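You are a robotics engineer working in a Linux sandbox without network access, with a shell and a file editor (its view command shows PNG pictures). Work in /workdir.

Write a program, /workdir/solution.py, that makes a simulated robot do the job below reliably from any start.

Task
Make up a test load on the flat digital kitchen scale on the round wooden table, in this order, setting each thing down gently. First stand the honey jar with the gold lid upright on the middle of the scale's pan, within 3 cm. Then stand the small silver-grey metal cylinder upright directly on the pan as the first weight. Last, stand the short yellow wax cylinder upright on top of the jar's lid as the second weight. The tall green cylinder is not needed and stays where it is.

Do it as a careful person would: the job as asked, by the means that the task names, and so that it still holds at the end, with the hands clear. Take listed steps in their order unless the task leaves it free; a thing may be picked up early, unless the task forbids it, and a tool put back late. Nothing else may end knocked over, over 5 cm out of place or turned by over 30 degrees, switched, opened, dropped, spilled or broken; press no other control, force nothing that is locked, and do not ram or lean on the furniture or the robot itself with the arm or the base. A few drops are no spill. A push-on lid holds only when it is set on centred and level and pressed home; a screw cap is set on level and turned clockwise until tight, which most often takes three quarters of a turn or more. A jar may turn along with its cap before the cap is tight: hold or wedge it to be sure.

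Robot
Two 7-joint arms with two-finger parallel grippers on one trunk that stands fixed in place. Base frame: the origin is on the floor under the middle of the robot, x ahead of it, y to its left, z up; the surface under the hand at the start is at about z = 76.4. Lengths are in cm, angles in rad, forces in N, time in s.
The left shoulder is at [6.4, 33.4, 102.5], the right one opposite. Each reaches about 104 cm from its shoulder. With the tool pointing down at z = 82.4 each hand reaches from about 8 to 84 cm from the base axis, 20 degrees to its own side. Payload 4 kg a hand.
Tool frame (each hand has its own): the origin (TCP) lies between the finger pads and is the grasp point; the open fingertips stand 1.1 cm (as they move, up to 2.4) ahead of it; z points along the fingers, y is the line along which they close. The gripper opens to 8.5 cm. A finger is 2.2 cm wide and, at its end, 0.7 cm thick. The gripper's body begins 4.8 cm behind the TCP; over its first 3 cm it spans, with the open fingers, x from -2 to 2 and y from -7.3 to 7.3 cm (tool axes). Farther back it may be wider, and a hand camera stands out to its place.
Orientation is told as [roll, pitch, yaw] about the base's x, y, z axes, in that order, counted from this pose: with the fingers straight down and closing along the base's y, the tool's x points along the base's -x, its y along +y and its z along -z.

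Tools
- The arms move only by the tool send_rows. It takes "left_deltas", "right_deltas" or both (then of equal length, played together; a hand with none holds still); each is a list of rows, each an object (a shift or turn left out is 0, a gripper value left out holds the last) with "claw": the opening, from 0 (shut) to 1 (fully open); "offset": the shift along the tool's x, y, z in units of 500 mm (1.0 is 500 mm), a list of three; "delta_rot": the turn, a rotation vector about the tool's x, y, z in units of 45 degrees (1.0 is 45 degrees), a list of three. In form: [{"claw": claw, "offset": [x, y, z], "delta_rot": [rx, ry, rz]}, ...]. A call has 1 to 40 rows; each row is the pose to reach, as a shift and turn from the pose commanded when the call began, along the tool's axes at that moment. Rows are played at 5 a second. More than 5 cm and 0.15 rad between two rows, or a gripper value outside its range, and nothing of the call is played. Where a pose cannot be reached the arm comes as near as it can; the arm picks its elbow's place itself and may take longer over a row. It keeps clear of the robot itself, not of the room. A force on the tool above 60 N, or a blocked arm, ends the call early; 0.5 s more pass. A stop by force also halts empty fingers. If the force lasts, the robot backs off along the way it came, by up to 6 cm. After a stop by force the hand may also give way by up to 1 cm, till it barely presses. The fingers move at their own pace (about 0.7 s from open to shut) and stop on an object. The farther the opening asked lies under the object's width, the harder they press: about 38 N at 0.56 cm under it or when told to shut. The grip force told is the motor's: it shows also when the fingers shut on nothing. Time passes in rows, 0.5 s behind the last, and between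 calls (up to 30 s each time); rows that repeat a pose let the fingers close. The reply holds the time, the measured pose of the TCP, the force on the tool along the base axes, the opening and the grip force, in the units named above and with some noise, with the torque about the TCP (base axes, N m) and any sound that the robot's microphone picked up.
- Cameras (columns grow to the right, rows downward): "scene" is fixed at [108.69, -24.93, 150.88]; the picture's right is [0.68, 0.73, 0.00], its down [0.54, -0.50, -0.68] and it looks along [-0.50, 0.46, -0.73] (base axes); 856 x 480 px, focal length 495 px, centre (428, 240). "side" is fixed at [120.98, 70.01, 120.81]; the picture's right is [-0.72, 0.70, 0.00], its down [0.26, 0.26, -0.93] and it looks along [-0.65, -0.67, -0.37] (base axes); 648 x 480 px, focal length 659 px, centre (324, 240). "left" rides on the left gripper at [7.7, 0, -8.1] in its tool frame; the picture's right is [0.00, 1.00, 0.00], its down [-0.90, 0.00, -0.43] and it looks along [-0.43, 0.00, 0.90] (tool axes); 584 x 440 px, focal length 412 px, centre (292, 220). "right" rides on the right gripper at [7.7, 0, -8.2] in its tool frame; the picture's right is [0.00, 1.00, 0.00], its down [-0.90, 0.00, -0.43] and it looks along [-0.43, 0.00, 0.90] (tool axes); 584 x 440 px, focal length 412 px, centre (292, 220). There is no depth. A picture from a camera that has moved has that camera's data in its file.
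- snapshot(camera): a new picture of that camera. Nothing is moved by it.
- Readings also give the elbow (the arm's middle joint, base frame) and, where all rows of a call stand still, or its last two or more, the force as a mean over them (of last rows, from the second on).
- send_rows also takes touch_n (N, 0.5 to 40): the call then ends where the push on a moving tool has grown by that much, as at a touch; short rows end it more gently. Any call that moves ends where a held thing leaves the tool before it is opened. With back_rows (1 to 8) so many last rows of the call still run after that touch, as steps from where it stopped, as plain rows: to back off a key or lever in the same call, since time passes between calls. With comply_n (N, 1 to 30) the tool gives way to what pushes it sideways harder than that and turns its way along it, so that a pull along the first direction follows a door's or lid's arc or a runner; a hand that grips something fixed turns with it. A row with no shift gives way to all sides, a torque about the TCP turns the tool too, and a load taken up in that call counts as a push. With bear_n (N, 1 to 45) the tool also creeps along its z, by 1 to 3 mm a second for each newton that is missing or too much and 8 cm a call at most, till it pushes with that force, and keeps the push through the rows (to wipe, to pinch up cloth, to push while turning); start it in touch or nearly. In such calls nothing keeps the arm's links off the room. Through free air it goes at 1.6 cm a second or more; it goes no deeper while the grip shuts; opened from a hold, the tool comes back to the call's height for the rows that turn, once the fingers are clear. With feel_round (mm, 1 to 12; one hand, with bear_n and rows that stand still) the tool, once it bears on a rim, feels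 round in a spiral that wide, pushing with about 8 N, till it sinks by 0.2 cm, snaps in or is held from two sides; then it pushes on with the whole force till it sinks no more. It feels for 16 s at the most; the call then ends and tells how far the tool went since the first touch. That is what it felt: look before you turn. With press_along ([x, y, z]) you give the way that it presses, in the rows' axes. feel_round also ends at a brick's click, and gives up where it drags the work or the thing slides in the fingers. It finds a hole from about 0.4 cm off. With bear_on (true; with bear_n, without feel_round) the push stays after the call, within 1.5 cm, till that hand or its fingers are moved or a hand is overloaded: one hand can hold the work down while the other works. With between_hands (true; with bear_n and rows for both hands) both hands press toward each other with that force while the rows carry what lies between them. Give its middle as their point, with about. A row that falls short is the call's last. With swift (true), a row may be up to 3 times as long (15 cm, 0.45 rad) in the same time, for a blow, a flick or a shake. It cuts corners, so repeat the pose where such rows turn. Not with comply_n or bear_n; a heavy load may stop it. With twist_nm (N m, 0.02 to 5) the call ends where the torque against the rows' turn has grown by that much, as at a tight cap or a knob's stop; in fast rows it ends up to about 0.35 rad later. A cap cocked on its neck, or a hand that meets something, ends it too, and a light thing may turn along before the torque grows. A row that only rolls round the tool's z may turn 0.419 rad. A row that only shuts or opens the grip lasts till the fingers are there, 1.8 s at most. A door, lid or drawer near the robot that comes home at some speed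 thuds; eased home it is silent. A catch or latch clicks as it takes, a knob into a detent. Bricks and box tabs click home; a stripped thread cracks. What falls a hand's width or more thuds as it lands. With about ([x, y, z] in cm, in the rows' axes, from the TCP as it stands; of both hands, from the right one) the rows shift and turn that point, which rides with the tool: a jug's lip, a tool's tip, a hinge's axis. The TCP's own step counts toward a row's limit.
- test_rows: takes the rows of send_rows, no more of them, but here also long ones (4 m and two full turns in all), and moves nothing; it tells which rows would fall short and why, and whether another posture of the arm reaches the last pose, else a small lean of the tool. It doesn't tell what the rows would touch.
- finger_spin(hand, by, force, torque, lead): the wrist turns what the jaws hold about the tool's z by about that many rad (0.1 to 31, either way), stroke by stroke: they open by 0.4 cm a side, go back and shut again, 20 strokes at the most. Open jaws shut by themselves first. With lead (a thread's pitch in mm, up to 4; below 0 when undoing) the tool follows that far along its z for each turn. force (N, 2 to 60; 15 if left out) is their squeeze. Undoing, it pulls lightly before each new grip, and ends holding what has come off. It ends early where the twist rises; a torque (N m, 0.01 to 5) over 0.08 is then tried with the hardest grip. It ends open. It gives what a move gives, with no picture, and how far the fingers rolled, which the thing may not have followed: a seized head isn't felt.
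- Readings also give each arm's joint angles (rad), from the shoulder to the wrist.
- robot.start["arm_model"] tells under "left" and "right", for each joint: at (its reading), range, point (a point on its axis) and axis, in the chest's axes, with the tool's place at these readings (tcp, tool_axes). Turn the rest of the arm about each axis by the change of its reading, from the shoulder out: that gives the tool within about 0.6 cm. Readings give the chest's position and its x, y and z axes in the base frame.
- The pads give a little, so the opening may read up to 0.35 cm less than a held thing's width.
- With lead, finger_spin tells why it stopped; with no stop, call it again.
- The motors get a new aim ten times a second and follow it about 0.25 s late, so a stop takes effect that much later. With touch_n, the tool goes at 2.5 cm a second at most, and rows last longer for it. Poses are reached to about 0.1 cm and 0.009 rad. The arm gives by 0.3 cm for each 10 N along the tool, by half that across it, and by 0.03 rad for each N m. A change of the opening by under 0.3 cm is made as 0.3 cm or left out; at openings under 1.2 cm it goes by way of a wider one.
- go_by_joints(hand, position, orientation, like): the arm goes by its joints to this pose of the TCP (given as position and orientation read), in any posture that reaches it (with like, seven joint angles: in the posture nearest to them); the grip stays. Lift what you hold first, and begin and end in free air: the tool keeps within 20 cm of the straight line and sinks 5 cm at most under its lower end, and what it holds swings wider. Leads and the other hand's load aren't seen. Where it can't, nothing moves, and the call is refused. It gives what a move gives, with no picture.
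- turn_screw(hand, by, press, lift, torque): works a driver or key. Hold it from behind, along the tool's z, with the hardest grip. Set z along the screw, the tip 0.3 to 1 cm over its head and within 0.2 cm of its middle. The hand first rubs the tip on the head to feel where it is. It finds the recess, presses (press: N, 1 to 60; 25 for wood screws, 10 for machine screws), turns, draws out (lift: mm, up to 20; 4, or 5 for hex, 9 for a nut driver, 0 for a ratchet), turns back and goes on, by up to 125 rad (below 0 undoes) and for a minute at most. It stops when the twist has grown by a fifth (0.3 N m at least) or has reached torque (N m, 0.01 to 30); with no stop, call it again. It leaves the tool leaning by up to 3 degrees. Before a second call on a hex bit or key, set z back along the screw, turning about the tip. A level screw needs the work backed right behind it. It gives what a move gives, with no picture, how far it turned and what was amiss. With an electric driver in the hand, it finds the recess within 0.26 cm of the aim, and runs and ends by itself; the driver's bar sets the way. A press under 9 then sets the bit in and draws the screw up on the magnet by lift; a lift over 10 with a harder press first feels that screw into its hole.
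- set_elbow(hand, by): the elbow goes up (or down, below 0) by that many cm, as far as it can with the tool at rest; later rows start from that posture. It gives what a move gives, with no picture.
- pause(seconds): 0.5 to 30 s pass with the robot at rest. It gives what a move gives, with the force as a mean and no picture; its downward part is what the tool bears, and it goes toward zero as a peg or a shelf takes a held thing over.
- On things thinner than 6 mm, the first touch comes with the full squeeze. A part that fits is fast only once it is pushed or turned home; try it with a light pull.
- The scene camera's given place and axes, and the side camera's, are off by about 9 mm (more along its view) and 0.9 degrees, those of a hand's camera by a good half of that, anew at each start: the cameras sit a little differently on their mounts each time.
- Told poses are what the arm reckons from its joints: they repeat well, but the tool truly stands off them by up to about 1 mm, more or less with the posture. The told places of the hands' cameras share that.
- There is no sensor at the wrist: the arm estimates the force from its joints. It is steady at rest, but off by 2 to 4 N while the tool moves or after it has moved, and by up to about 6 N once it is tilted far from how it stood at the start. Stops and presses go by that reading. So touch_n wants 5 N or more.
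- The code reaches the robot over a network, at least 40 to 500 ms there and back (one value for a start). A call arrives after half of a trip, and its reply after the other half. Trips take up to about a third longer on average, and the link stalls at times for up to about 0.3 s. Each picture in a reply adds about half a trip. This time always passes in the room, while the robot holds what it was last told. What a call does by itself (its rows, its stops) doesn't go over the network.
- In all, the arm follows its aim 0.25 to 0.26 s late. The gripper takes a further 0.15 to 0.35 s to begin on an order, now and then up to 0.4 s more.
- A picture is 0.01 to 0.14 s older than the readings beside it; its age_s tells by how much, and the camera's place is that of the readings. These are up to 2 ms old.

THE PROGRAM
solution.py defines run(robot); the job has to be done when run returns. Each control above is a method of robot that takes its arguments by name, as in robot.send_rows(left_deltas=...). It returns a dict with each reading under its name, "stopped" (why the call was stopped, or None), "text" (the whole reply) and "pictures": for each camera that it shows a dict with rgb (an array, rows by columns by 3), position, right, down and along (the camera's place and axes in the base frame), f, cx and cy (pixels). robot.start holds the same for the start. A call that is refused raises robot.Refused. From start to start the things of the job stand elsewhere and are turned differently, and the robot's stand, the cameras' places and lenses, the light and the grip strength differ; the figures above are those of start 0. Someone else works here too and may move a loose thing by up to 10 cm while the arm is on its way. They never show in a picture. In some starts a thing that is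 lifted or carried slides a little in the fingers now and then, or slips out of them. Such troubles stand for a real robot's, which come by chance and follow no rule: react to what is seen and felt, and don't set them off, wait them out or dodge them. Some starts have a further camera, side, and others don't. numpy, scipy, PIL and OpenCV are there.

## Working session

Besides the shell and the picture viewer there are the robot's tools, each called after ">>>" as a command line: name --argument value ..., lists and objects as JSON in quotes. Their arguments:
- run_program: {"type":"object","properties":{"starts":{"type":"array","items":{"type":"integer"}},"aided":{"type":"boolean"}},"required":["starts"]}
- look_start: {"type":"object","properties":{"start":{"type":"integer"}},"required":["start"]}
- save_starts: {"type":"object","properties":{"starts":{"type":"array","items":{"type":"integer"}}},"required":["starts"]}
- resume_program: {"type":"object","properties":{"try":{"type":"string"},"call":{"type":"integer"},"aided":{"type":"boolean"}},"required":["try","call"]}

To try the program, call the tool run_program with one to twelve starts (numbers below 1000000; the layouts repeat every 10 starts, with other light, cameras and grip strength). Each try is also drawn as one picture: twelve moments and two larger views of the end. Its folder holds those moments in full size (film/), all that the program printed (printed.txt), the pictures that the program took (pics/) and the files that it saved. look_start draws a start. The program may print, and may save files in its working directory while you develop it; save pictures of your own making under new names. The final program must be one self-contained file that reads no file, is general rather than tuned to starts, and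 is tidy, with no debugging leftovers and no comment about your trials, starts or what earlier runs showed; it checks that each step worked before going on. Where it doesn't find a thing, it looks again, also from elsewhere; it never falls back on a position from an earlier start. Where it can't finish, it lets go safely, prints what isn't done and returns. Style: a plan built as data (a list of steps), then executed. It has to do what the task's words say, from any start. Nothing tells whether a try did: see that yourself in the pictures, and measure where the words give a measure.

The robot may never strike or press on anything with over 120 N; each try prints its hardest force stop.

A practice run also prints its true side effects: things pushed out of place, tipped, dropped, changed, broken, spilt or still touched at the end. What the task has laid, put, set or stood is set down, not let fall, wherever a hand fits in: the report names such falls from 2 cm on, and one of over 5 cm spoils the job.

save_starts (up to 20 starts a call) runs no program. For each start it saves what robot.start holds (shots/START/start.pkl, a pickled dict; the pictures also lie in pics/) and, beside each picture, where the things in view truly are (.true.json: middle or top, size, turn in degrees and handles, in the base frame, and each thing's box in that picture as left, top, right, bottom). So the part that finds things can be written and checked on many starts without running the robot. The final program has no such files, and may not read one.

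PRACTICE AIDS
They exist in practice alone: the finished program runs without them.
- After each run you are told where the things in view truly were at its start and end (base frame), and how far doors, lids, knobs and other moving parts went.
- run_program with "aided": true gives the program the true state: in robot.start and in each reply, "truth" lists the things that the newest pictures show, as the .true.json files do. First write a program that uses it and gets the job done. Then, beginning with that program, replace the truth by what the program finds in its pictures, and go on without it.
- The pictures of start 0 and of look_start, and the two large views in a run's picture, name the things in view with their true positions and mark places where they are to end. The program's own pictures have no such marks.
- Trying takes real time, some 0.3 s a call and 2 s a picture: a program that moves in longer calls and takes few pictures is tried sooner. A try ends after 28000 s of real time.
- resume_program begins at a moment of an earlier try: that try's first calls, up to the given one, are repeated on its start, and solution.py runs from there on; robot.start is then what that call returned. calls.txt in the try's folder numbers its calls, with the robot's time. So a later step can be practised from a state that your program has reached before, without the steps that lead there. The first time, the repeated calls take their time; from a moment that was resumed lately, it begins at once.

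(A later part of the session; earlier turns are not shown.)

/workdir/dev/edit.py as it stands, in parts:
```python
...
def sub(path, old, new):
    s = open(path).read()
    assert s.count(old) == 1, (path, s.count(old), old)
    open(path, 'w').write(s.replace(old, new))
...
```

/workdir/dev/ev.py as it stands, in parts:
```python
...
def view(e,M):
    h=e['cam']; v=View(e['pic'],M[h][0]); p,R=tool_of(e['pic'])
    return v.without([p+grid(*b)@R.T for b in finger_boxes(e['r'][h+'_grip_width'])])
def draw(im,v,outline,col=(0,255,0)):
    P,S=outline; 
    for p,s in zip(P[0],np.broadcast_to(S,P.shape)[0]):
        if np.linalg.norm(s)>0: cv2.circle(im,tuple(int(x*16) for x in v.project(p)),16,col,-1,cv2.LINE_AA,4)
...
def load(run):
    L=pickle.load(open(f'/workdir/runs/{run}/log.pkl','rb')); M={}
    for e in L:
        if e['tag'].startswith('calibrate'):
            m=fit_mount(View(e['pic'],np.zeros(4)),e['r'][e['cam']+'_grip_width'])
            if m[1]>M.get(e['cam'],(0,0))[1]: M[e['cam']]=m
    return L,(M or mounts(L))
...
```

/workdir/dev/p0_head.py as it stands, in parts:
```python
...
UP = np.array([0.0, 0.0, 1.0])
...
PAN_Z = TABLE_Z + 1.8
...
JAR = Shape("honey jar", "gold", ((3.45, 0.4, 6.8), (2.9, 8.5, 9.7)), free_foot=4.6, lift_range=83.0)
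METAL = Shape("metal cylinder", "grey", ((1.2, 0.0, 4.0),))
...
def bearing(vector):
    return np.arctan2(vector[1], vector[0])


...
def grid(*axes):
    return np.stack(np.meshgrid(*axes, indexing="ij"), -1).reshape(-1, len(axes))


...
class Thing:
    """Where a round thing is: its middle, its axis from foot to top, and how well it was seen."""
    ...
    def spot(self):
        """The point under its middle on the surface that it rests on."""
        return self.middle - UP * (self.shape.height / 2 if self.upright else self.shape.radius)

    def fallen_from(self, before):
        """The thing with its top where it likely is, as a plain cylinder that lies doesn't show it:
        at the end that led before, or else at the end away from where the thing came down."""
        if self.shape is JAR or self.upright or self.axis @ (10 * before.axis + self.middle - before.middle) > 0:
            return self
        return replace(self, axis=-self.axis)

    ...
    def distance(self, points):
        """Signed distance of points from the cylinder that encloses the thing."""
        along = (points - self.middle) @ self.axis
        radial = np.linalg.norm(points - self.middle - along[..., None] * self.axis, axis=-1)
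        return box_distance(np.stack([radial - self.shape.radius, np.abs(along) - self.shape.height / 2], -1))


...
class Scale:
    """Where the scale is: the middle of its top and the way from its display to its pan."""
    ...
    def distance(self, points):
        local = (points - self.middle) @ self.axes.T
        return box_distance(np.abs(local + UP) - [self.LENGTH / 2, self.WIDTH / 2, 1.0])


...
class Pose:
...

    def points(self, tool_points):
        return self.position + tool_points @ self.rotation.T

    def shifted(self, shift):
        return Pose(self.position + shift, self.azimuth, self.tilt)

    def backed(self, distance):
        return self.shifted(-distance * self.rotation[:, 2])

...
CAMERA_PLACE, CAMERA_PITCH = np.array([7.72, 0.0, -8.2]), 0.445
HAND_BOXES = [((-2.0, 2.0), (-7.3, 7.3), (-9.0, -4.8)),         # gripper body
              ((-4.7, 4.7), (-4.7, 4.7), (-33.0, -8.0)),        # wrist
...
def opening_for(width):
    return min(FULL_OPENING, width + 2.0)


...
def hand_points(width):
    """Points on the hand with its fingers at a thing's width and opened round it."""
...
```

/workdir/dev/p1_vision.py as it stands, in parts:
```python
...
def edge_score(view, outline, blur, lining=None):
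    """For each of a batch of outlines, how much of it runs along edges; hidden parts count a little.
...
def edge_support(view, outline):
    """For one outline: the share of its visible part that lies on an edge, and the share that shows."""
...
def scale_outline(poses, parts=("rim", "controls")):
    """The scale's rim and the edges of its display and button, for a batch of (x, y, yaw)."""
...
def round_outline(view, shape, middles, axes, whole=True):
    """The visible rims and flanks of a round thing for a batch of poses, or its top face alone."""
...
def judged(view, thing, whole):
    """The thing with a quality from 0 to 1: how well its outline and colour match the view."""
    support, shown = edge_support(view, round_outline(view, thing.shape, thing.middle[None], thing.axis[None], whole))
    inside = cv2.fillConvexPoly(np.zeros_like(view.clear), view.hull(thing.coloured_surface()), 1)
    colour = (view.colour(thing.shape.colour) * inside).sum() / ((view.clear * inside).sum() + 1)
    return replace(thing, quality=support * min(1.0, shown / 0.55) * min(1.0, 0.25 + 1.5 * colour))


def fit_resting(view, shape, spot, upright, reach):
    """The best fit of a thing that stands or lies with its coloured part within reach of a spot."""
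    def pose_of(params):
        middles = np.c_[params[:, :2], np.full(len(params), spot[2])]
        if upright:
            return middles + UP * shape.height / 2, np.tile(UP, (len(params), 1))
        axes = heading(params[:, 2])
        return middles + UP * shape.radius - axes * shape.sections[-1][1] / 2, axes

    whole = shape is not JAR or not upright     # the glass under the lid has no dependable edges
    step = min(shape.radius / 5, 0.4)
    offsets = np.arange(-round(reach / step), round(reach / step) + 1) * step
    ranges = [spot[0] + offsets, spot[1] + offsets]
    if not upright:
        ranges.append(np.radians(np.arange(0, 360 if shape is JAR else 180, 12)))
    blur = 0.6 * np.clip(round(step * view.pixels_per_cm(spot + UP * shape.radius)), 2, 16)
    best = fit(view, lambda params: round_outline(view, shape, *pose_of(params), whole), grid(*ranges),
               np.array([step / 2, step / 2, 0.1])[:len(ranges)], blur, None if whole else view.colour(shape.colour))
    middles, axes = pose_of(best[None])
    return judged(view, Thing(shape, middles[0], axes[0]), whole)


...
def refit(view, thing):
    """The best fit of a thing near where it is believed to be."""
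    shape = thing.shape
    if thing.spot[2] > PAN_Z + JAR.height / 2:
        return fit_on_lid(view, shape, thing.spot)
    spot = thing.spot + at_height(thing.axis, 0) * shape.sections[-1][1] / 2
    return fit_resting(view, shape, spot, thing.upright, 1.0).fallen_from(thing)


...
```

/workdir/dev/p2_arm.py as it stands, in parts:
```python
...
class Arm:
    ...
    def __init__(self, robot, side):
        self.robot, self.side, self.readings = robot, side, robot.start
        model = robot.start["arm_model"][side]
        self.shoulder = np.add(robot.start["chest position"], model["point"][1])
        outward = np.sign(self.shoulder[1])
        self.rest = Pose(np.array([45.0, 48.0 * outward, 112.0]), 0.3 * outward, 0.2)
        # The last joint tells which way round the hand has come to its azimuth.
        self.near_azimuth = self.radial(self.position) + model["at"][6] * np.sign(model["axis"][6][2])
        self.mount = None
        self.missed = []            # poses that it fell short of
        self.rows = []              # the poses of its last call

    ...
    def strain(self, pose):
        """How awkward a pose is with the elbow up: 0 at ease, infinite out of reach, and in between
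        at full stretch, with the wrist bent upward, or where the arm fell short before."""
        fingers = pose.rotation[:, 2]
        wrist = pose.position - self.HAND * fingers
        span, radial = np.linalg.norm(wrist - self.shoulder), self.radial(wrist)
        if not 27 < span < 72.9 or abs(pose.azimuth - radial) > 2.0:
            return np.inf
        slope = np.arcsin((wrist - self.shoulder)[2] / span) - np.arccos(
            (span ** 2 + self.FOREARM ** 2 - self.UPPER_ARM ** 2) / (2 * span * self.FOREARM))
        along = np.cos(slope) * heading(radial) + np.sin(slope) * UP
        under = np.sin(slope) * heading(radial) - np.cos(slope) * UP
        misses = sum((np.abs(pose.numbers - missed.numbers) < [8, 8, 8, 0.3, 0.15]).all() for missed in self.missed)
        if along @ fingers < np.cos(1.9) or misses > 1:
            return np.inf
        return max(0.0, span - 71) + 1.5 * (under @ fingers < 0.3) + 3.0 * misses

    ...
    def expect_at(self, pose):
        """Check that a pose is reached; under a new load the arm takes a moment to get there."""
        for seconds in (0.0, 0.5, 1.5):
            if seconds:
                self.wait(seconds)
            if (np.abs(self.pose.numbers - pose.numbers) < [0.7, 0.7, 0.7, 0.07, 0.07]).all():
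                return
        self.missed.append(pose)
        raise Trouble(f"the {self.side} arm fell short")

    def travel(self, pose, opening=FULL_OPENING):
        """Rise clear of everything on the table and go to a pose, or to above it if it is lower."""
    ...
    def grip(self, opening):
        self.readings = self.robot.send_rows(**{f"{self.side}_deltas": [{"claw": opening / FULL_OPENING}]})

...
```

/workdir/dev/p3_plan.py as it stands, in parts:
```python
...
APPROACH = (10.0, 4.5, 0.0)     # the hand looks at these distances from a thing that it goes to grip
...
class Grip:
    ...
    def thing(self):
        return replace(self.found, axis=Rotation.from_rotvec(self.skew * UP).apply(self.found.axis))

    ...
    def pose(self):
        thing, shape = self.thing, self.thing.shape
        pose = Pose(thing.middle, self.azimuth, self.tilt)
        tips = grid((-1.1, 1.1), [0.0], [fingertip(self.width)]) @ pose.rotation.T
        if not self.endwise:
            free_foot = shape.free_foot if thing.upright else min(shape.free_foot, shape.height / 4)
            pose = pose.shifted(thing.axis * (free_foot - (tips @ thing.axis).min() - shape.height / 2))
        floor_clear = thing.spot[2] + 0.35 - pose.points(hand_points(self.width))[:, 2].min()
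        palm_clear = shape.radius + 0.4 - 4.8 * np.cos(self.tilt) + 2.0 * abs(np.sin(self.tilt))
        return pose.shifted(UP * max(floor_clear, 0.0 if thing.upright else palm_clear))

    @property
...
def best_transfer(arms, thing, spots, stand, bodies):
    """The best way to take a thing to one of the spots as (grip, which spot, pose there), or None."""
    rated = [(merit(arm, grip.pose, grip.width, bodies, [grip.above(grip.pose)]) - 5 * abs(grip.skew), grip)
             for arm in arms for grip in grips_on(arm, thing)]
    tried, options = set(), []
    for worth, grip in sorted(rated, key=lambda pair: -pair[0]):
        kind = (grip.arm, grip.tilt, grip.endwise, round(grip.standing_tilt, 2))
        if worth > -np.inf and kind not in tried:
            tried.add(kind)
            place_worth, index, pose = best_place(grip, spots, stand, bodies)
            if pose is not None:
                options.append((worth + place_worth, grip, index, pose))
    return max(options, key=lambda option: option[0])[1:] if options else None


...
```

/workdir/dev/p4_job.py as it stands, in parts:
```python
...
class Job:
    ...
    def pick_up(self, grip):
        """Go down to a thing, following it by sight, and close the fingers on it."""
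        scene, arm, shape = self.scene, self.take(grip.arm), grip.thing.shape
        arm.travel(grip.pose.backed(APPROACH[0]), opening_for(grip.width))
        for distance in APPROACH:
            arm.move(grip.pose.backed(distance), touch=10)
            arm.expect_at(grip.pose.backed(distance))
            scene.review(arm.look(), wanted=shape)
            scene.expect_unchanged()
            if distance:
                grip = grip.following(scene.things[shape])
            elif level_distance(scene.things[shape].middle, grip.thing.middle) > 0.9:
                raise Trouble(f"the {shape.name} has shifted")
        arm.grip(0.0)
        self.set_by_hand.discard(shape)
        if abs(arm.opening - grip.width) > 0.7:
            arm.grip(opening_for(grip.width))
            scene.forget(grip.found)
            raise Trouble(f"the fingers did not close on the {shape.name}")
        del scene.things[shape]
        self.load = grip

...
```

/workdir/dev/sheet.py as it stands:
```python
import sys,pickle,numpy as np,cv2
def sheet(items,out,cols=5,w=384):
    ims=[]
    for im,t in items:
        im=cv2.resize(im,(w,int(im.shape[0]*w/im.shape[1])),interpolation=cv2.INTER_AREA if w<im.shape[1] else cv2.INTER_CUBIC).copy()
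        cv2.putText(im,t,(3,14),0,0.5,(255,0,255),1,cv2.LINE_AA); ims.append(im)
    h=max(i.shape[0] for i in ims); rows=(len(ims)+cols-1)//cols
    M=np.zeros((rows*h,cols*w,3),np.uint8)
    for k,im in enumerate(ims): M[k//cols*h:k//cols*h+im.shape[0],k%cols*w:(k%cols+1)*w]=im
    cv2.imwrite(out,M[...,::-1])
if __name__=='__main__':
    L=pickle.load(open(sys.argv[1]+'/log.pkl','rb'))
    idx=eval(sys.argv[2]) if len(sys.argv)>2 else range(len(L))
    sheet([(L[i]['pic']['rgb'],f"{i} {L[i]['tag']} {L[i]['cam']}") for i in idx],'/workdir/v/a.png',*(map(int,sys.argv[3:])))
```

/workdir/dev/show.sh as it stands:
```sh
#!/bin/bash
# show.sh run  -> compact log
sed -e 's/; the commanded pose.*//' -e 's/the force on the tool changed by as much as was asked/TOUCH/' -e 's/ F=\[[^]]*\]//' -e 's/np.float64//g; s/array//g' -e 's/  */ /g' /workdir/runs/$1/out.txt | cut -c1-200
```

View /workdir/v/a.png

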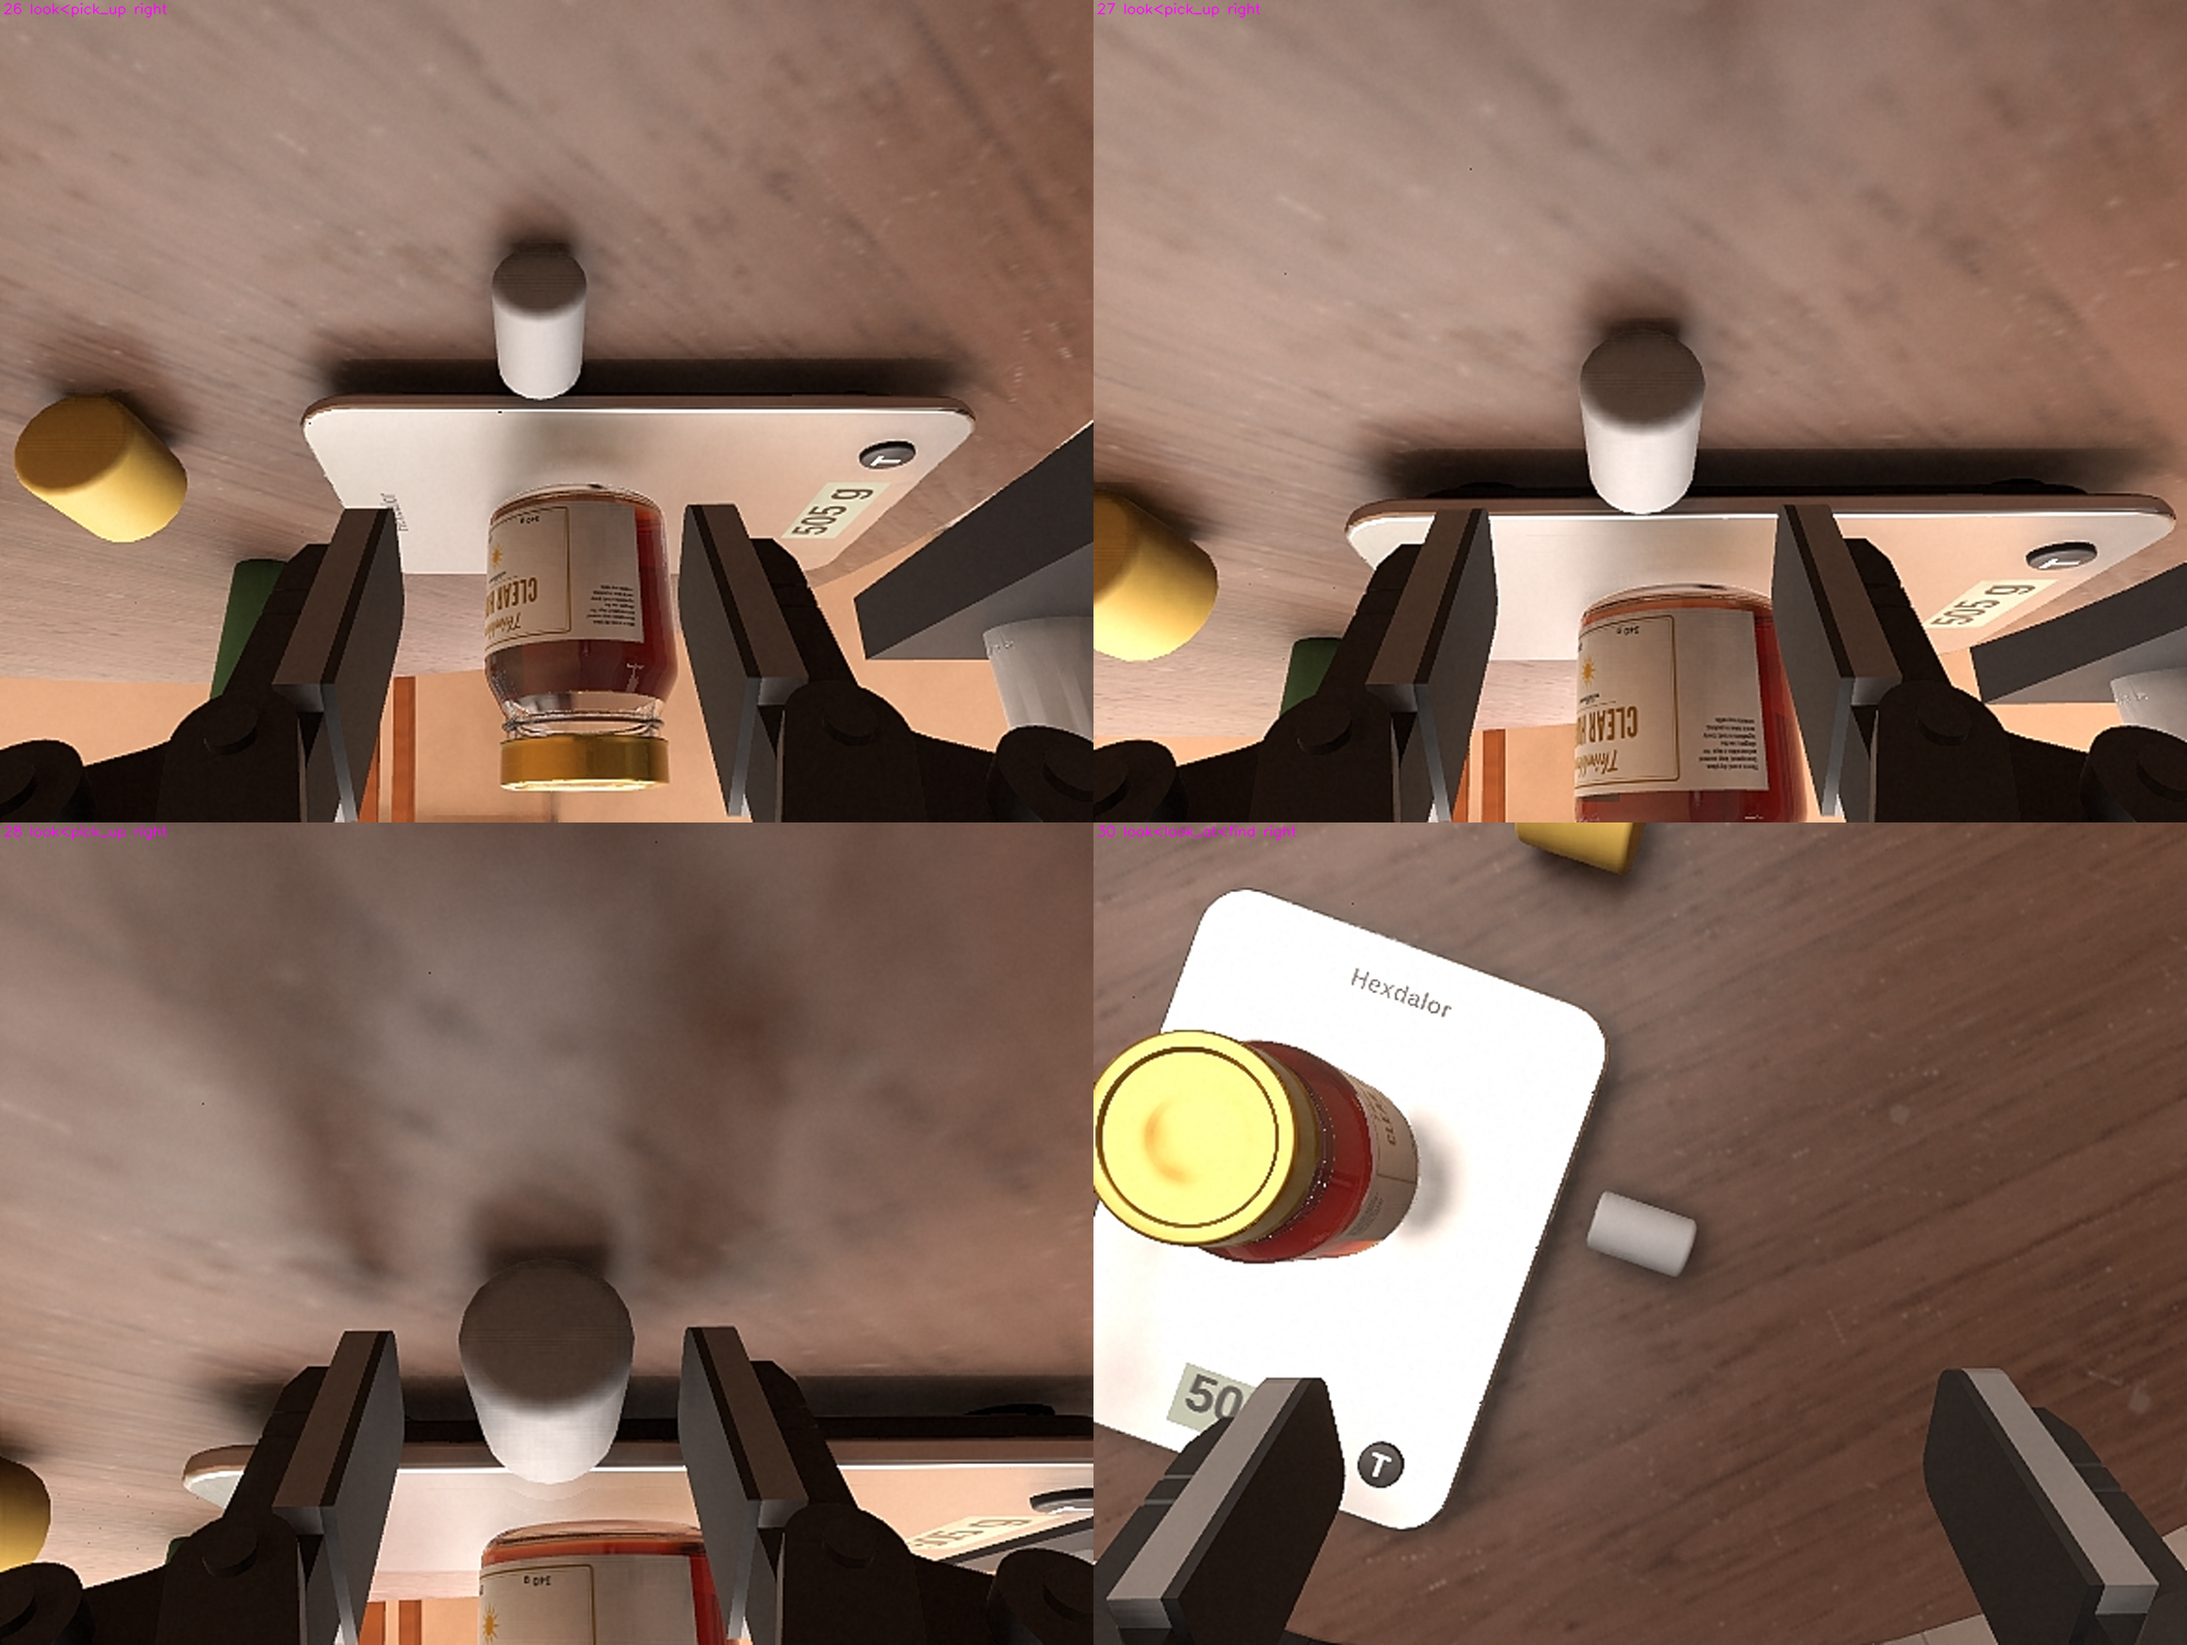

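```bash
cd /workdir/dev; cat > t24.py <<'E'
from ev import *
L,M=load('014_start1')
prior=Thing(METAL,np.array([50.4,-17.16,77.6]),np.array([0,-1.,0]))
ims=[]
for i in (27,28,33,38):
    v=view(L[i],M); print(i,L[i]['known']['metal'])
    a=judged(v,prior,True); b=refit(v,prior)
    o=lambda t: round_outline(v,METAL,t.middle[None],t.axis[None])
    print(a.quality,edge_support(v,o(a)),b.quality,edge_support(v,o(b)),[ (edge_score(v,o(a),bl)[0].round(2),edge_score(v,o(b),bl)[0].round(2)) for bl in (5.4,2.7,1.2)])
    im=L[i]['pic']['rgb'].copy(); draw(im,v,o(a)); draw(im,v,o(b),(255,0,0)); ims.append(im[120:400,150:440])
cv2.imwrite('/workdir/v/a.png',cv2.resize(np.hstack(ims[:3]),None,fx=1.6,fy=1.6)[...,::-1])
E
python3 t24.py; cd ..; for r in 012_start2 012_start4 012_start5 012_start8 014_start1 014_start6 014_start7 014_start9; do echo $r; dev/show.sh $r | awk '/SCENARIO done/{f=1} f' | grep -E "plan|Trouble|Step" | uniq | head -14 | cut -c1-130; done
```

```text
27 {'name': 'solder ingot', 'centre': [50.3, -17.0, 77.6], 'size': [2.4, 2.4, 4.0], 'yaw': -179.0, 'tilt': 90, 'foot_top_z': [76.1, 79.1]}
0.9263826520553333 (np.float64(0.9263826520553333), np.float64(0.9999999973565067)) 0.926376576749167 (np.float64(0.92638466642527), np.float64(0.999999997356812)) [(np.float64(2.68), np.float64(2.68)), (np.float64(2.63), np.float64(2.63)), (np.float64(2.26), np.float64(2.26))]
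28 {'name': 'solder ingot', 'centre': [50.3, -17.0, 77.6], 'size': [2.4, 2.4, 4.0], 'yaw': -179.0, 'tilt': 90, 'foot_top_z': [76.1, 79.1]}
0.6692428782097991 (np.float64(0.8325053031790143), np.float64(0.9999999979691611)) 0.3756915512331477 (np.float64(0.6744736953715423), np.float64(0.8270586568488165)) [(np.float64(1.95), np.float64(1.76)), (np.float64(1.97), np.float64(1.38)), (np.float64(1.52), np.float64(1.01))]
33 {'name': 'solder ingot', 'centre': [50.3, -17.0, 77.6], 'size': [2.4, 2.4, 4.0], 'yaw': -179.0, 'tilt': 90, 'foot_top_z': [76.1, 79.1]}
0.6852185575537054 (np.float64(0.870805822013165), np.float64(0.9999999979732578)) 0.4102507448490904 (np.float64(0.7119031308815668), np.float64(0.8774008395947684)) [(np.float64(1.97), np.float64(1.9)), (np.float64(2.12), np.float64(1.53)), (np.float64(1.65), np.float64(1.04))]
38 {'name': 'solder ingot', 'centre': [50.3, -17.0, 77.6], 'size': [2.4, 2.4, 4.0], 'yaw': -179.0, 'tilt': 90, 'foot_top_z': [76.1, 79.1]}
0.6683904420906193 (np.float64(0.8343641596120115), np.float64(0.9999999979582138)) 0.4175648366465126 (np.float64(0.7027892082749163), np.float64(0.8899664835596882)) [(np.float64(1.9), np.float64(1.87)), (np.float64(2.05), np.float64(1.54)), (np.float64(1.54), np.float64(1.03))]
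012_start2
Step: stand the honey jar on the middle of the pan
 plan 0.3s None
 plan 1.0s ('left', ([63.62, 32.6 , 82.94, -0.01, 0.35]), 0, ([62. , 32. , 82.94, -0.03, 0.35]))
Step: stand the honey jar on the middle of the pan
 plan 0.4s None
 plan 1.1s ('left', ([62. , 32. , 82.94, -0.03, 0.35]), 0, ([62. , 32. , 82.94, -0.03, 0.35]))
Step: stand the honey jar on the middle of the pan
 plan 0.4s None
 plan 1.3s ('left', ([62. , 32. , 82.94, -0.03, 0.35]), 0, ([62. , 32. , 82.94, -0.03, 0.35]))
Step: stand the honey jar on the middle of the pan
 plan 0.3s None
 plan 1.1s ('left', ([62. , 32. , 82.94, -0.03, 0.35]), 0, ([62. , 32. , 82.94, -0.03, 0.35]))
Step: stand the honey jar on the middle of the pan
 plan 0.3s None
012_start4
Step: stand the honey jar on the middle of the pan
 plan 0.1s ('left', ([43.54, -5.35, 80.19, -1.94, -0.44]), 0, ([ 61.49, -17.52, 84.5 , -0.75, 1.13]))
Trouble: the left arm stopped: stopped in row 22 (left hand): the held thing left the tool
Step: stand the honey jar on the middle of the pan
 plan 0.1s ('right', ([47.1 , 3.04, 80.92, 1.87, -0.61]), 0, ([ 61.03, -16.96, 84.66, -0.84, 0.96]))
Trouble: the right arm stopped: stopped in row 7 (right hand): the held thing left the tool
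Step: stand the honey jar on the middle of the pan
 plan 0.1s ('right', ([46.79, 3.57, 80.92, 1.88, -0.61]), 0, ([ 61.03, -16.96, 84.66, -0.84, 0.96]))
Step: stand the metal cylinder on the pan
 plan 1.1s ('right', ([ 74.87, -27.03, 79.84, 0.09, 0.35]), 1, ([ 57.18, -13.35, 81.64, -0.74, 0.35]))
Step: stand the wax cylinder on the jar's lid
 plan 0.3s ('right', ([ 83.1 , -20.33, 79.73, 0.17, 0.35]), 0, ([ 61.95, -18.22, 91.23, 0.27, 0.35]))
012_start5
Step: stand the honey jar on the middle of the pan
 plan 0.7s ('left', ([57.84, 22.16, 82.94, -0.64, 0.35]), 0, ([62.5 , -0.02, 84.74, -0.54, 0.35]))
Step: stand the metal cylinder on the pan
 plan 0.6s ('right', ([ 60.77, -34.1 , 79.51, -2.06, -0.61]), 1, ([56.16, 5.38, 81.29, -0.49, 0.96]))
Trouble: the right arm stopped: stopped in row 5 (right hand): the held thing left the tool
Step: stand the metal cylinder on the pan
 plan 0.3s ('right', ([ 61.23, -36.67, 79.51, -1.72, -0.61]), 1, ([56.16, 5.38, 81.29, -0.49, 0.96]))
Step: stand the wax cylinder on the jar's lid
 plan 0.6s ('right', ([ 67.32, -19.8 , 79.73, 0.22, 0.35]), 0, ([62.93, -0.13, 91.23, 0.53, 0.35]))
012_start8
Step: stand the honey jar on the middle of the pan
 plan 0.3s ('left', ([80.48, 46.02, 82.94, 0.17, 0.35]), 0, ([61.73, 16.78, 84.74, -0.29, 0.35]))
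Step: stand the metal cylinder on the pan
 plan 1.6s ('left', ([ 55.02, -19.15, 79.84, -0.82, 0.35]), 1, ([57.26, 21.31, 81.64, -0.79, 0.35]))
Step: stand the wax cylinder on the jar's lid
 plan 0.2s ('right', ([50.91, -6.41, 79.44, -0.6 , -0.44]), 0, ([61.04, 15.81, 90.66, 0.73, 1.13]))
014_start1
Step: stand the honey jar on the middle of the pan
 plan 0.3s ('left', ([60. , 22.75, 81.72, -1.48, 0.79]), 0, ([47.7 , -6.43, 82.58, -2.13, -0.79]))
Step: stand the metal cylinder on the pan
 plan 0.6s ('right', ([ 50.31, -18. , 79.36, -1.55, -0.61]), 1, ([42.7 , 0.29, 81.29, -0.41, 0.96]))
Trouble: the metal cylinder is not where it was
Step: stand the metal cylinder on the pan
 plan 0.6s ('right', ([ 50.46, -17.92, 79.36, -1.55, -0.61]), 1, ([42.7 , 0.29, 81.29, -0.41, 0.96]))
Trouble: the metal cylinder is not where it was
Step: stand the metal cylinder on the pan
 plan 0.5s ('right', ([ 50.47, -17.9 , 79.36, -1.55, -0.61]), 1, ([42.7 , 0.29, 81.29, -0.41, 0.96]))
Trouble: the metal cylinder is not where it was
Step: stand the metal cylinder on the pan
 plan 0.7s ('right', ([ 50.45, -17.91, 79.36, -1.55, -0.61]), 1, ([42.7 , 0.29, 81.29, -0.41, 0.96]))
Trouble: the metal cylinder is not where it was
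014_start6
Step: stand the honey jar on the middle of the pan
 plan 0.9s ('left', ([68.03, 25.63, 82.94, -0.13, 0.35]), 0, ([61.44, 8.77, 84.74, -0.42, 0.35]))
Step: stand the metal cylinder on the pan
 plan 0.6s ('right', ([ 57.08, -26.9 , 79.36, 2.05, -0.61]), 0, ([55.65, 3.24, 81.29, 0.64, 0.96]))
Trouble: the scale is not where it was
Step: stand the metal cylinder on the pan
 plan 0.9s ('right', ([ 57.5 , -27.23, 79.36, 2.04, -0.61]), 0, ([55.68, 2.94, 81.29, 0.63, 0.96]))
Trouble: the right arm stopped: stopped in row 8 (right hand): the held thing left the tool
Step: stand the metal cylinder on the pan
 plan 0.8s ('right', ([54.49, -9.54, 79.4 , 1.21, -0.44]), 0, ([55.99, 2.56, 81.02, 0.91, 1.13]))
Step: stand the wax cylinder on the jar's lid
 plan 0.7s ('left', ([76.56, 6.8 , 79.73, -0.57, 0.35]), 0, ([61.53, 8.51, 91.23, -0.42, 0.35]))
014_start7
Step: stand the honey jar on the middle of the pan
 plan 0.3s ('left', ([58.48, 17.75, 83.21, -1.59, 1.08]), 0, ([51.66, -7.64, 82.61, -2.08, -0.49]))
Trouble: the fingers did not close on the honey jar
Step: stand the honey jar on the middle of the pan
 plan 0.3s ('left', ([58.7 , 17.81, 83.21, -1.57, 1.08]), 0, ([51.66, -7.64, 82.61, -2.08, -0.49]))
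Trouble: the fingers did not close on the honey jar
Step: stand the honey jar on the middle of the pan
 plan 0.3s ('left', ([58.8 , 17.72, 83.21, -1.55, 1.08]), 0, ([51.66, -7.64, 82.61, -2.08, -0.49]))
Trouble: the fingers did not close on the honey jar
Step: stand the honey jar on the middle of the pan
 plan 0.3s ('left', ([58.85, 17.7 , 83.21, -1.54, 1.08]), 0, ([51.66, -7.64, 82.61, -2.08, -0.49]))
Trouble: the fingers did not close on the honey jar
Step: stand the honey jar on the middle of the pan
 plan 0.2s ('left', ([58.91, 17.66, 83.21, -1.52, 1.08]), 0, ([51.66, -7.64, 82.61, -2.08, -0.49]))
014_start9
Step: stand the honey jar on the middle of the pan
 plan 0.2s ('left', ([53.47, 5.84, 80.92, 1.4 , -0.61]), 0, ([71.72, 1.17, 82.48, -1.59, 0.96]))
Step: stand the metal cylinder on the pan
 plan 1.0s ('right', ([ 42.39, -14.81, 79.36, 2.69, -0.61]), 1, ([65.9 , 5.56, 81.29, -0.56, 0.96]))
Trouble: the metal cylinder is not where it was
Step: stand the metal cylinder on the pan
 plan 0.6s ('right', ([ 43.37, -13.07, 79.36, 2.37, -0.61]), 1, ([65.9 , 5.56, 81.29, -0.56, 0.96]))
Trouble: the right arm stopped: stopped in row 28 (right hand): the held thing left the tool
Step: stand the metal cylinder on the pan
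 plan 0.6s ('left', ([51.33, -2.95, 79.4 , 0.34, -0.44]), 1, ([65.76, 5.39, 81.02, -0.44, 1.13]))
Step: stand the wax cylinder on the jar's lid
 plan 0.3s ('right', ([ 55.56, -16.95, 79.29, -1.55, -0.44]), 0, ([70.72, -0.64, 90.66, 0.47, 1.13]))
```

View /workdir/v/a.png

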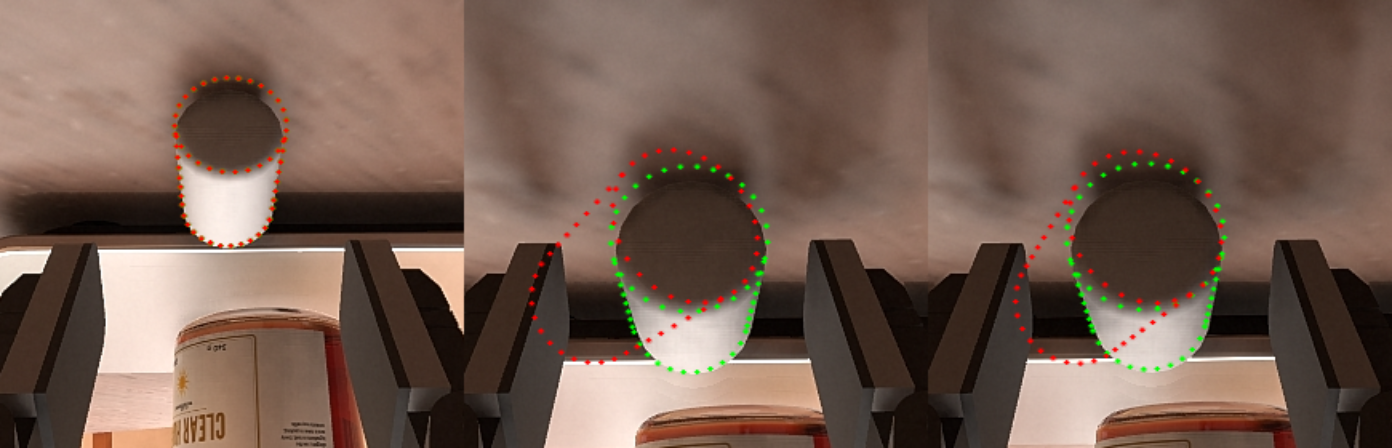

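```bash
cd /workdir; for r in 012_start4 012_start5 014_start6 014_start9; do echo $r; dev/show.sh $r | awk '/SCENARIO done/{f=1} f' | grep -E -B7 "^Trouble: the .* stopped" | grep -v refit | sed 's/ q=\[[^]]*\]//' | cut -c1-150; done
```

```text
012_start4
 #86 239.0 pick_up l n=2 p=[43.45, -5.41, 80.26] w=8.51 
 #87 PIC21 look<pick_up left 
 #88 241.9 grip<pick_up l n=1 p=[43.47, -5.45, 80.21] w=6.91 
 #89 244.4 carry l n=7 p=[43.51, -5.49, 84.67] w=6.91 
 #90 250.0 carry l n=35 p=[52.96, -11.27, 89.73] w=0.04 stopped in row 22 (left hand): the held thing left the tool
Trouble: the left arm stopped: stopped in row 22 (left hand): the held thing left the tool
--
 #103 PIC25 look<pick_up right 
 #104 288.3 pick_up r n=2 p=[47.05, 3.04, 80.9] w=8.51 
 #105 PIC26 look<pick_up right 
 #106 291.4 grip<pick_up r n=1 p=[47.09, 3.07, 80.93] w=6.77 
 #107 293.9 carry r n=7 p=[47.1, 3.09, 85.41] w=5.72 stopped in row 7 (right hand): the held thing left the tool
Trouble: the right arm stopped: stopped in row 7 (right hand): the held thing left the tool
012_start5
 #99 240.3 pick_up r n=2 p=[60.81, -34.23, 79.54] w=4.44 
 #100 PIC24 look<pick_up right 
 #101 242.5 grip<pick_up r n=1 p=[60.84, -34.25, 79.59] w=2.37 
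 #102 244.4 carry r n=5 p=[60.8, -34.28, 82.7] w=0.0 stopped in row 5 (right hand): the held thing left the tool
Trouble: the right arm stopped: stopped in row 5 (right hand): the held thing left the tool
014_start6
 #95 245.9 pick_up r n=2 p=[57.57, -27.36, 79.39] w=4.45 
 #96 PIC27 look<pick_up right 
 #97 248.2 grip<pick_up r n=1 p=[57.58, -27.34, 79.34] w=2.36 
 #98 250.1 carry r n=5 p=[57.57, -27.33, 82.62] w=2.36 
 #99 254.8 carry r n=20 p=[54.59, -13.4, 83.94] w=2.36 
 #100 257.0 carry r n=20 p=[53.56, -8.78, 83.67] w=0.0 stopped in row 8 (right hand): the held thing left the tool
Trouble: the right arm stopped: stopped in row 8 (right hand): the held thing left the tool
014_start9
 #111 285.1 pick_up r n=2 p=[43.39, -12.97, 79.36] w=4.45 
 #112 PIC34 look<pick_up right 
 #113 287.0 grip<pick_up r n=1 p=[43.38, -12.93, 79.39] w=2.35 
 #114 288.8 carry r n=5 p=[43.36, -12.94, 82.52] w=2.35 
 #115 295.0 carry r n=28 p=[52.63, -2.13, 83.82] w=0.0 stopped in row 28 (right hand): the held thing left the tool
Trouble: the right arm stopped: stopped in row 28 (right hand): the held thing left the tool
```

```bash
cd /workdir/dev; cat edit.py; cat > e1.py <<'E'
from edit import *
sub(V,'''def fit_resting(view, shape, spot, upright, reach):
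    """The best fit of a thing that stands or lies with its coloured part within reach of a spot."""''',
'''def fit_resting(view, shape, spot, upright, reach, yaw=0.0):
    """The best fit of a thing that stands or lies with its coloured part within reach of a spot.
    For one that lies, all directions are tried, from the given one on."""''')
sub(V,"ranges.append(np.radians(np.arange(0, 360 if shape is JAR else 180, 12)))","ranges.append(yaw + np.radians(np.arange(0, 360 if shape is JAR else 180, 12)))")
sub(V,"thing.upright, 1.0).fallen_from(thing)","thing.upright, 1.0, bearing(thing.axis)).fallen_from(thing)")
sub(H,'''    def points(self, tool_points):''','''    def near(self, other, distance, turn, tilt):
        return (np.abs(self.numbers - other.numbers) < [distance] * 3 + [turn, tilt]).all()

    def points(self, tool_points):''')
sub(H,'''HAND_BOXES =''','''PALM = grid(np.linspace(-2.0, 2.0, 9), [0.0], [-4.8])
HAND_BOXES =''')
sub(A,"misses = sum((np.abs(pose.numbers - missed.numbers) < [8, 8, 8, 0.3, 0.15]).all() for missed in self.missed)","misses = sum(pose.near(missed, 8.0, 0.3, 0.15) for missed in self.missed)")
sub(A,"if (np.abs(self.pose.numbers - pose.numbers) < [0.7, 0.7, 0.7, 0.07, 0.07]).all():","if self.pose.near(pose, 0.7, 0.07, 0.07):")
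sub(A,'''        self.rows = [] ''','''        self.tried = []             # poses that it set out to grip at
        self.rows = [] ''')
sub(P,'''        floor_clear = thing.spot[2] + 0.35 - pose.points(hand_points(self.width))[:, 2].min()
        palm_clear = shape.radius + 0.4 - 4.8 * np.cos(self.tilt) + 2.0 * abs(np.sin(self.tilt))
        return pose.shifted(UP * max(floor_clear, 0.0 if thing.upright else palm_clear))
''','''        while thing.distance(pose.points(PALM)).min() < 0.3:
            pose = pose.backed(0.2)
        return pose.shifted(UP * max(0.0, thing.spot[2] + 0.35 - pose.points(hand_points(self.width))[:, 2].min()))

    @property
    def doubt(self):
        """What speaks against the grip itself: its skew, and that it has been tried in vain."""
        return 5 * abs(self.skew) + 3 * sum(self.pose.near(pose, 2.0, 0.3, 0.1) for pose in self.arm.tried)
''')
sub(P,"- 5 * abs(grip.skew), grip)","- grip.doubt, grip)")
sub(J,'''        arm.travel(grip.pose.backed(APPROACH[0]), opening_for(grip.width))
''','''        arm.tried.append(grip.pose)
        arm.travel(grip.pose.backed(APPROACH[0]), opening_for(grip.width))
''')
E
python3 e1.py; python3 t24.py | grep -v name | cut -c1-150; cat t23.py
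```

```text
A, P, J, H, V = (f'/workdir/dev/{n}.py' for n in ('p2_arm', 'p3_plan', 'p4_job', 'p0_head', 'p1_vision'))
def sub(path, old, new):
    s = open(path).read()
    assert s.count(old) == 1, (path, s.count(old), old)
    open(path, 'w').write(s.replace(old, new))
def between(path, a, b):
    s = open(path).read(); i = s.index(a)
    return s[i:s.index(b, i)]
0.9263826520553333 (np.float64(0.9263826520553333), np.float64(0.9999999973565067)) 0.9263859093784189 (np.float64(0.9263859093784189), np.float64(0.9
0.6692428782097991 (np.float64(0.8325053031790143), np.float64(0.9999999979691611)) 0.6138642449737717 (np.float64(0.7703382922779185), np.float64(0.9
0.6852185575537054 (np.float64(0.870805822013165), np.float64(0.9999999979732578)) 0.6033920719634398 (np.float64(0.7726064570925951), np.float64(0.99
0.6683904420906193 (np.float64(0.8343641596120115), np.float64(0.9999999979582138)) 0.5833161936143398 (np.float64(0.7447642934446976), np.float64(0.9
# offline planner test: random resting poses, virtual execution
import pickle,sys,json,glob,time,numpy as np
from multiprocessing import Pool
exec(''.join(open(f'/workdir/dev/{n}.py').read() for n in('p0_head','p1_vision','p2_arm','p3_plan','p4_job')))
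LAY={0:((66.8,14.9),(84.4,-.3)),1:((48.8,-5),(76,0)),2:((61.8,9.5),(79.6,4.7)),3:((74.6,0),(74,-.5)),4:((61.8,-17.6),(80,-4)),5:((62.2,0),(78,0)),8:((61.8,16.9),(80,4)),9:((72,0),(76,0))}
class R: start=pickle.load(open('/workdir/shots/0/start.pkl','rb'))
def work(seed):
    rng=np.random.default_rng(seed); k=list(LAY)[seed%len(LAY)]; job=Job(R); sc=job.scene; sc.missing={}
    sc.scale=Scale(np.array([LAY[k][0][0]-1.8,LAY[k][0][1],PAN_Z]),0.); sc.table=np.array([*LAY[k][1],TABLE_Z]); pan=sc.scale.pan
    sc.things[GREEN]=Thing(GREEN,np.array([pan[0]+16.2,pan[1]+13,TABLE_Z+4]),UP)
    i=rng.integers(3); sh=PLAN[i].shape
    if i>0: sc.things[JAR]=Thing(JAR,pan+UP*4.85,UP); job.set_by_hand.add(JAR)
    if i>1: sc.things[METAL]=Thing(METAL,pan+[-4.5,4.5*rng.choice([-1,1]),2],UP); job.set_by_hand.add(METAL)
    while 1:
        p=pan+rng.normal(size=3)*rng.choice([7,20])*np.array([1,1,0]); up=rng.random()<.25
        d=sc.scale.distance(p); z=PAN_Z if d<.01 else TABLE_Z
        t=Thing(sh,at_height(p,z+(sh.height/2 if up else sh.radius)),UP if up else heading(rng.uniform(0,6.28)))
        if level_distance(p,sc.table)<45 and min(level_distance(p,a.shoulder) for a in job.arms)<97 and min(b.distance(t.surface()+UP*.3).min() for b in sc.bodies())>.1: break
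    sc.things[sh]=t; n=0
    def transfer(grip,place,spot_now): sc.things[grip.thing.shape]=grip.thing_at(place); job.set_by_hand.add(grip.thing.shape)
    job.transfer=transfer; job.inspect=lambda s:None
    res='loop'
    for n in range(1,6):
        try: job.perform(PLAN[i],PLAN[i+1:])
        except Trouble as e: res='nogrip'; break
        if PLAN[i].holds(sc): res='ok'; break
    gaps={getattr(b,'shape',b).name[:5]:round(float(b.distance(t.surface()+UP*.3).min()),1) for b in sc.bodies(but=sh)}
    return res,n,k,sh.name[:5],(t.middle-pan).round(1).tolist(),t.axis.round(1).tolist(),round(min(level_distance(p,a.shoulder) for a in job.arms)),{a:b for a,b in gaps.items() if b<6}
if __name__=='__main__':
    Rr=Pool(2).map(work,range(int(sys.argv[1])))
    from collections import Counter
    print(Counter((r[0],r[1]) for r in Rr))
    for r in Rr:
        if r[0]!='ok': print(*r)
```

```bash
cd /workdir; dev/show.sh 014_start6 | awk '/SCENARIO done/{f=1} f' | grep -E -B8 -A12 "^Trouble: the scale" | sed 's/ q=\[[^]]*\]//' | cut -c1-150; cd dev; (time python3 t23.py 160) 2>&1 | cut -c1-160 | head -20
```

```text
 #73 184.0 pick_up r n=2 p=[57.58, -27.25, 79.3] w=4.45 
 #74 PIC22 look<pick_up right 
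 refit metal cylinder [ 58.03 -28.35 77.6 ] ax=[-0.46 0.89 0. ] q=0.93
 #75 185.8 grip<pick_up r n=1 p=[57.57, -27.22, 79.33] w=2.36 
 #76 187.7 carry r n=5 p=[57.52, -27.23, 82.53] w=2.36 
 #77 192.4 carry r n=20 p=[54.64, -13.15, 83.9] w=2.36 
 #78 197.2 carry r n=20 p=[51.66, 0.27, 84.48] w=2.36 
 #79 PIC23 look<look_past_load right metal=[53.1, 1.3, 84.0] t1
Trouble: the scale is not where it was
 #80 pause {'seconds': 2.0}
 #81 201.6 carry<unload r n=2 p=[51.65, 0.25, 84.53] w=2.36 
 #82 206.4 carry<unload r n=20 p=[54.48, -13.19, 83.86] w=2.36 
 #83 211.1 carry<unload r n=20 p=[57.51, -27.2, 82.56] w=2.36 
 #84 216.5 sink<set_down<unload r n=30 p=[57.5, -27.17, 79.49] w=2.36 stopped in row 23 (right hand): TOUCH
 #85 217.8 grip<set_down<unload r n=1 p=[57.5, -27.17, 79.49] w=4.39 
 #86 219.9 set_down<unload r n=7 p=[55.4, -23.09, 86.08] w=4.39 
 #87 221.7 travel<look_at<find_missing r n=5 p=[55.39, -23.16, 98.41] w=4.39 
 #88 226.8 travel<look_at<find_missing r n=22 p=[57.14, 6.76, 107.64] w=8.51 
 #89 PIC24 look<look_at<find_missing right metal=[57.9, -27.9, 77.6] t90
 scale (([61.59, 8.49, 78.2 ]), (0.001), (0.99))
Step: stand the metal cylinder on the pan
Counter({('ok', 1): 105, ('ok', 2): 36, ('ok', 3): 12, ('nogrip', 1): 7})
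nogrip 1 4 metal [2.6, -4.6, 2.0] [0.0, 0.0, 1.0] 59 {'honey': 0.7, 'scale': 0.3}
nogrip 1 9 wax c [5.9, 3.7, 1.9] [0.6, 0.8, 0.0] 77 {'honey': 0.8, 'scale': 0.3}
nogrip 1 9 metal [7.5, 9.8, -0.6] [-1.0, 0.0, 0.0] 77 {'green': 5.2, 'scale': 0.1}
nogrip 1 0 wax c [22.3, 6.4, 0.1] [-0.6, 0.8, 0.0] 84 {'green': 4.8}
nogrip 1 3 wax c [3.8, 6.2, 1.9] [-0.8, -0.7, 0.0] 77 {'honey': 1.2, 'scale': 0.3}
nogrip 1 5 honey [34.2, 21.2, 1.7] [-0.4, -0.9, 0.0] 91 {}
nogrip 1 3 honey [13.5, 1.4, 1.7] [-0.2, 1.0, 0.0] 88 {'green': 4.5, 'scale': 1.0}

real	1m11.089s
user	2m20.850s
sys	0m0.100s
```

```bash
cd /workdir/dev; cat > t25.py <<'E'
from ev import *
L,M=load('014_start6')
v=view(L[23],M); sc=Scale(np.array([61.59-1.8,8.49,PAN_Z]),0.)
im=L[23]['pic']['rgb'].copy(); draw(im,v,scale_outline(sc.pose[None]))
cv2.imwrite('/workdir/v/a.png',cv2.resize(im,None,fx=1.4,fy=1.4)[...,::-1])
E
python3 t25.py
```

```text
(no output)
```

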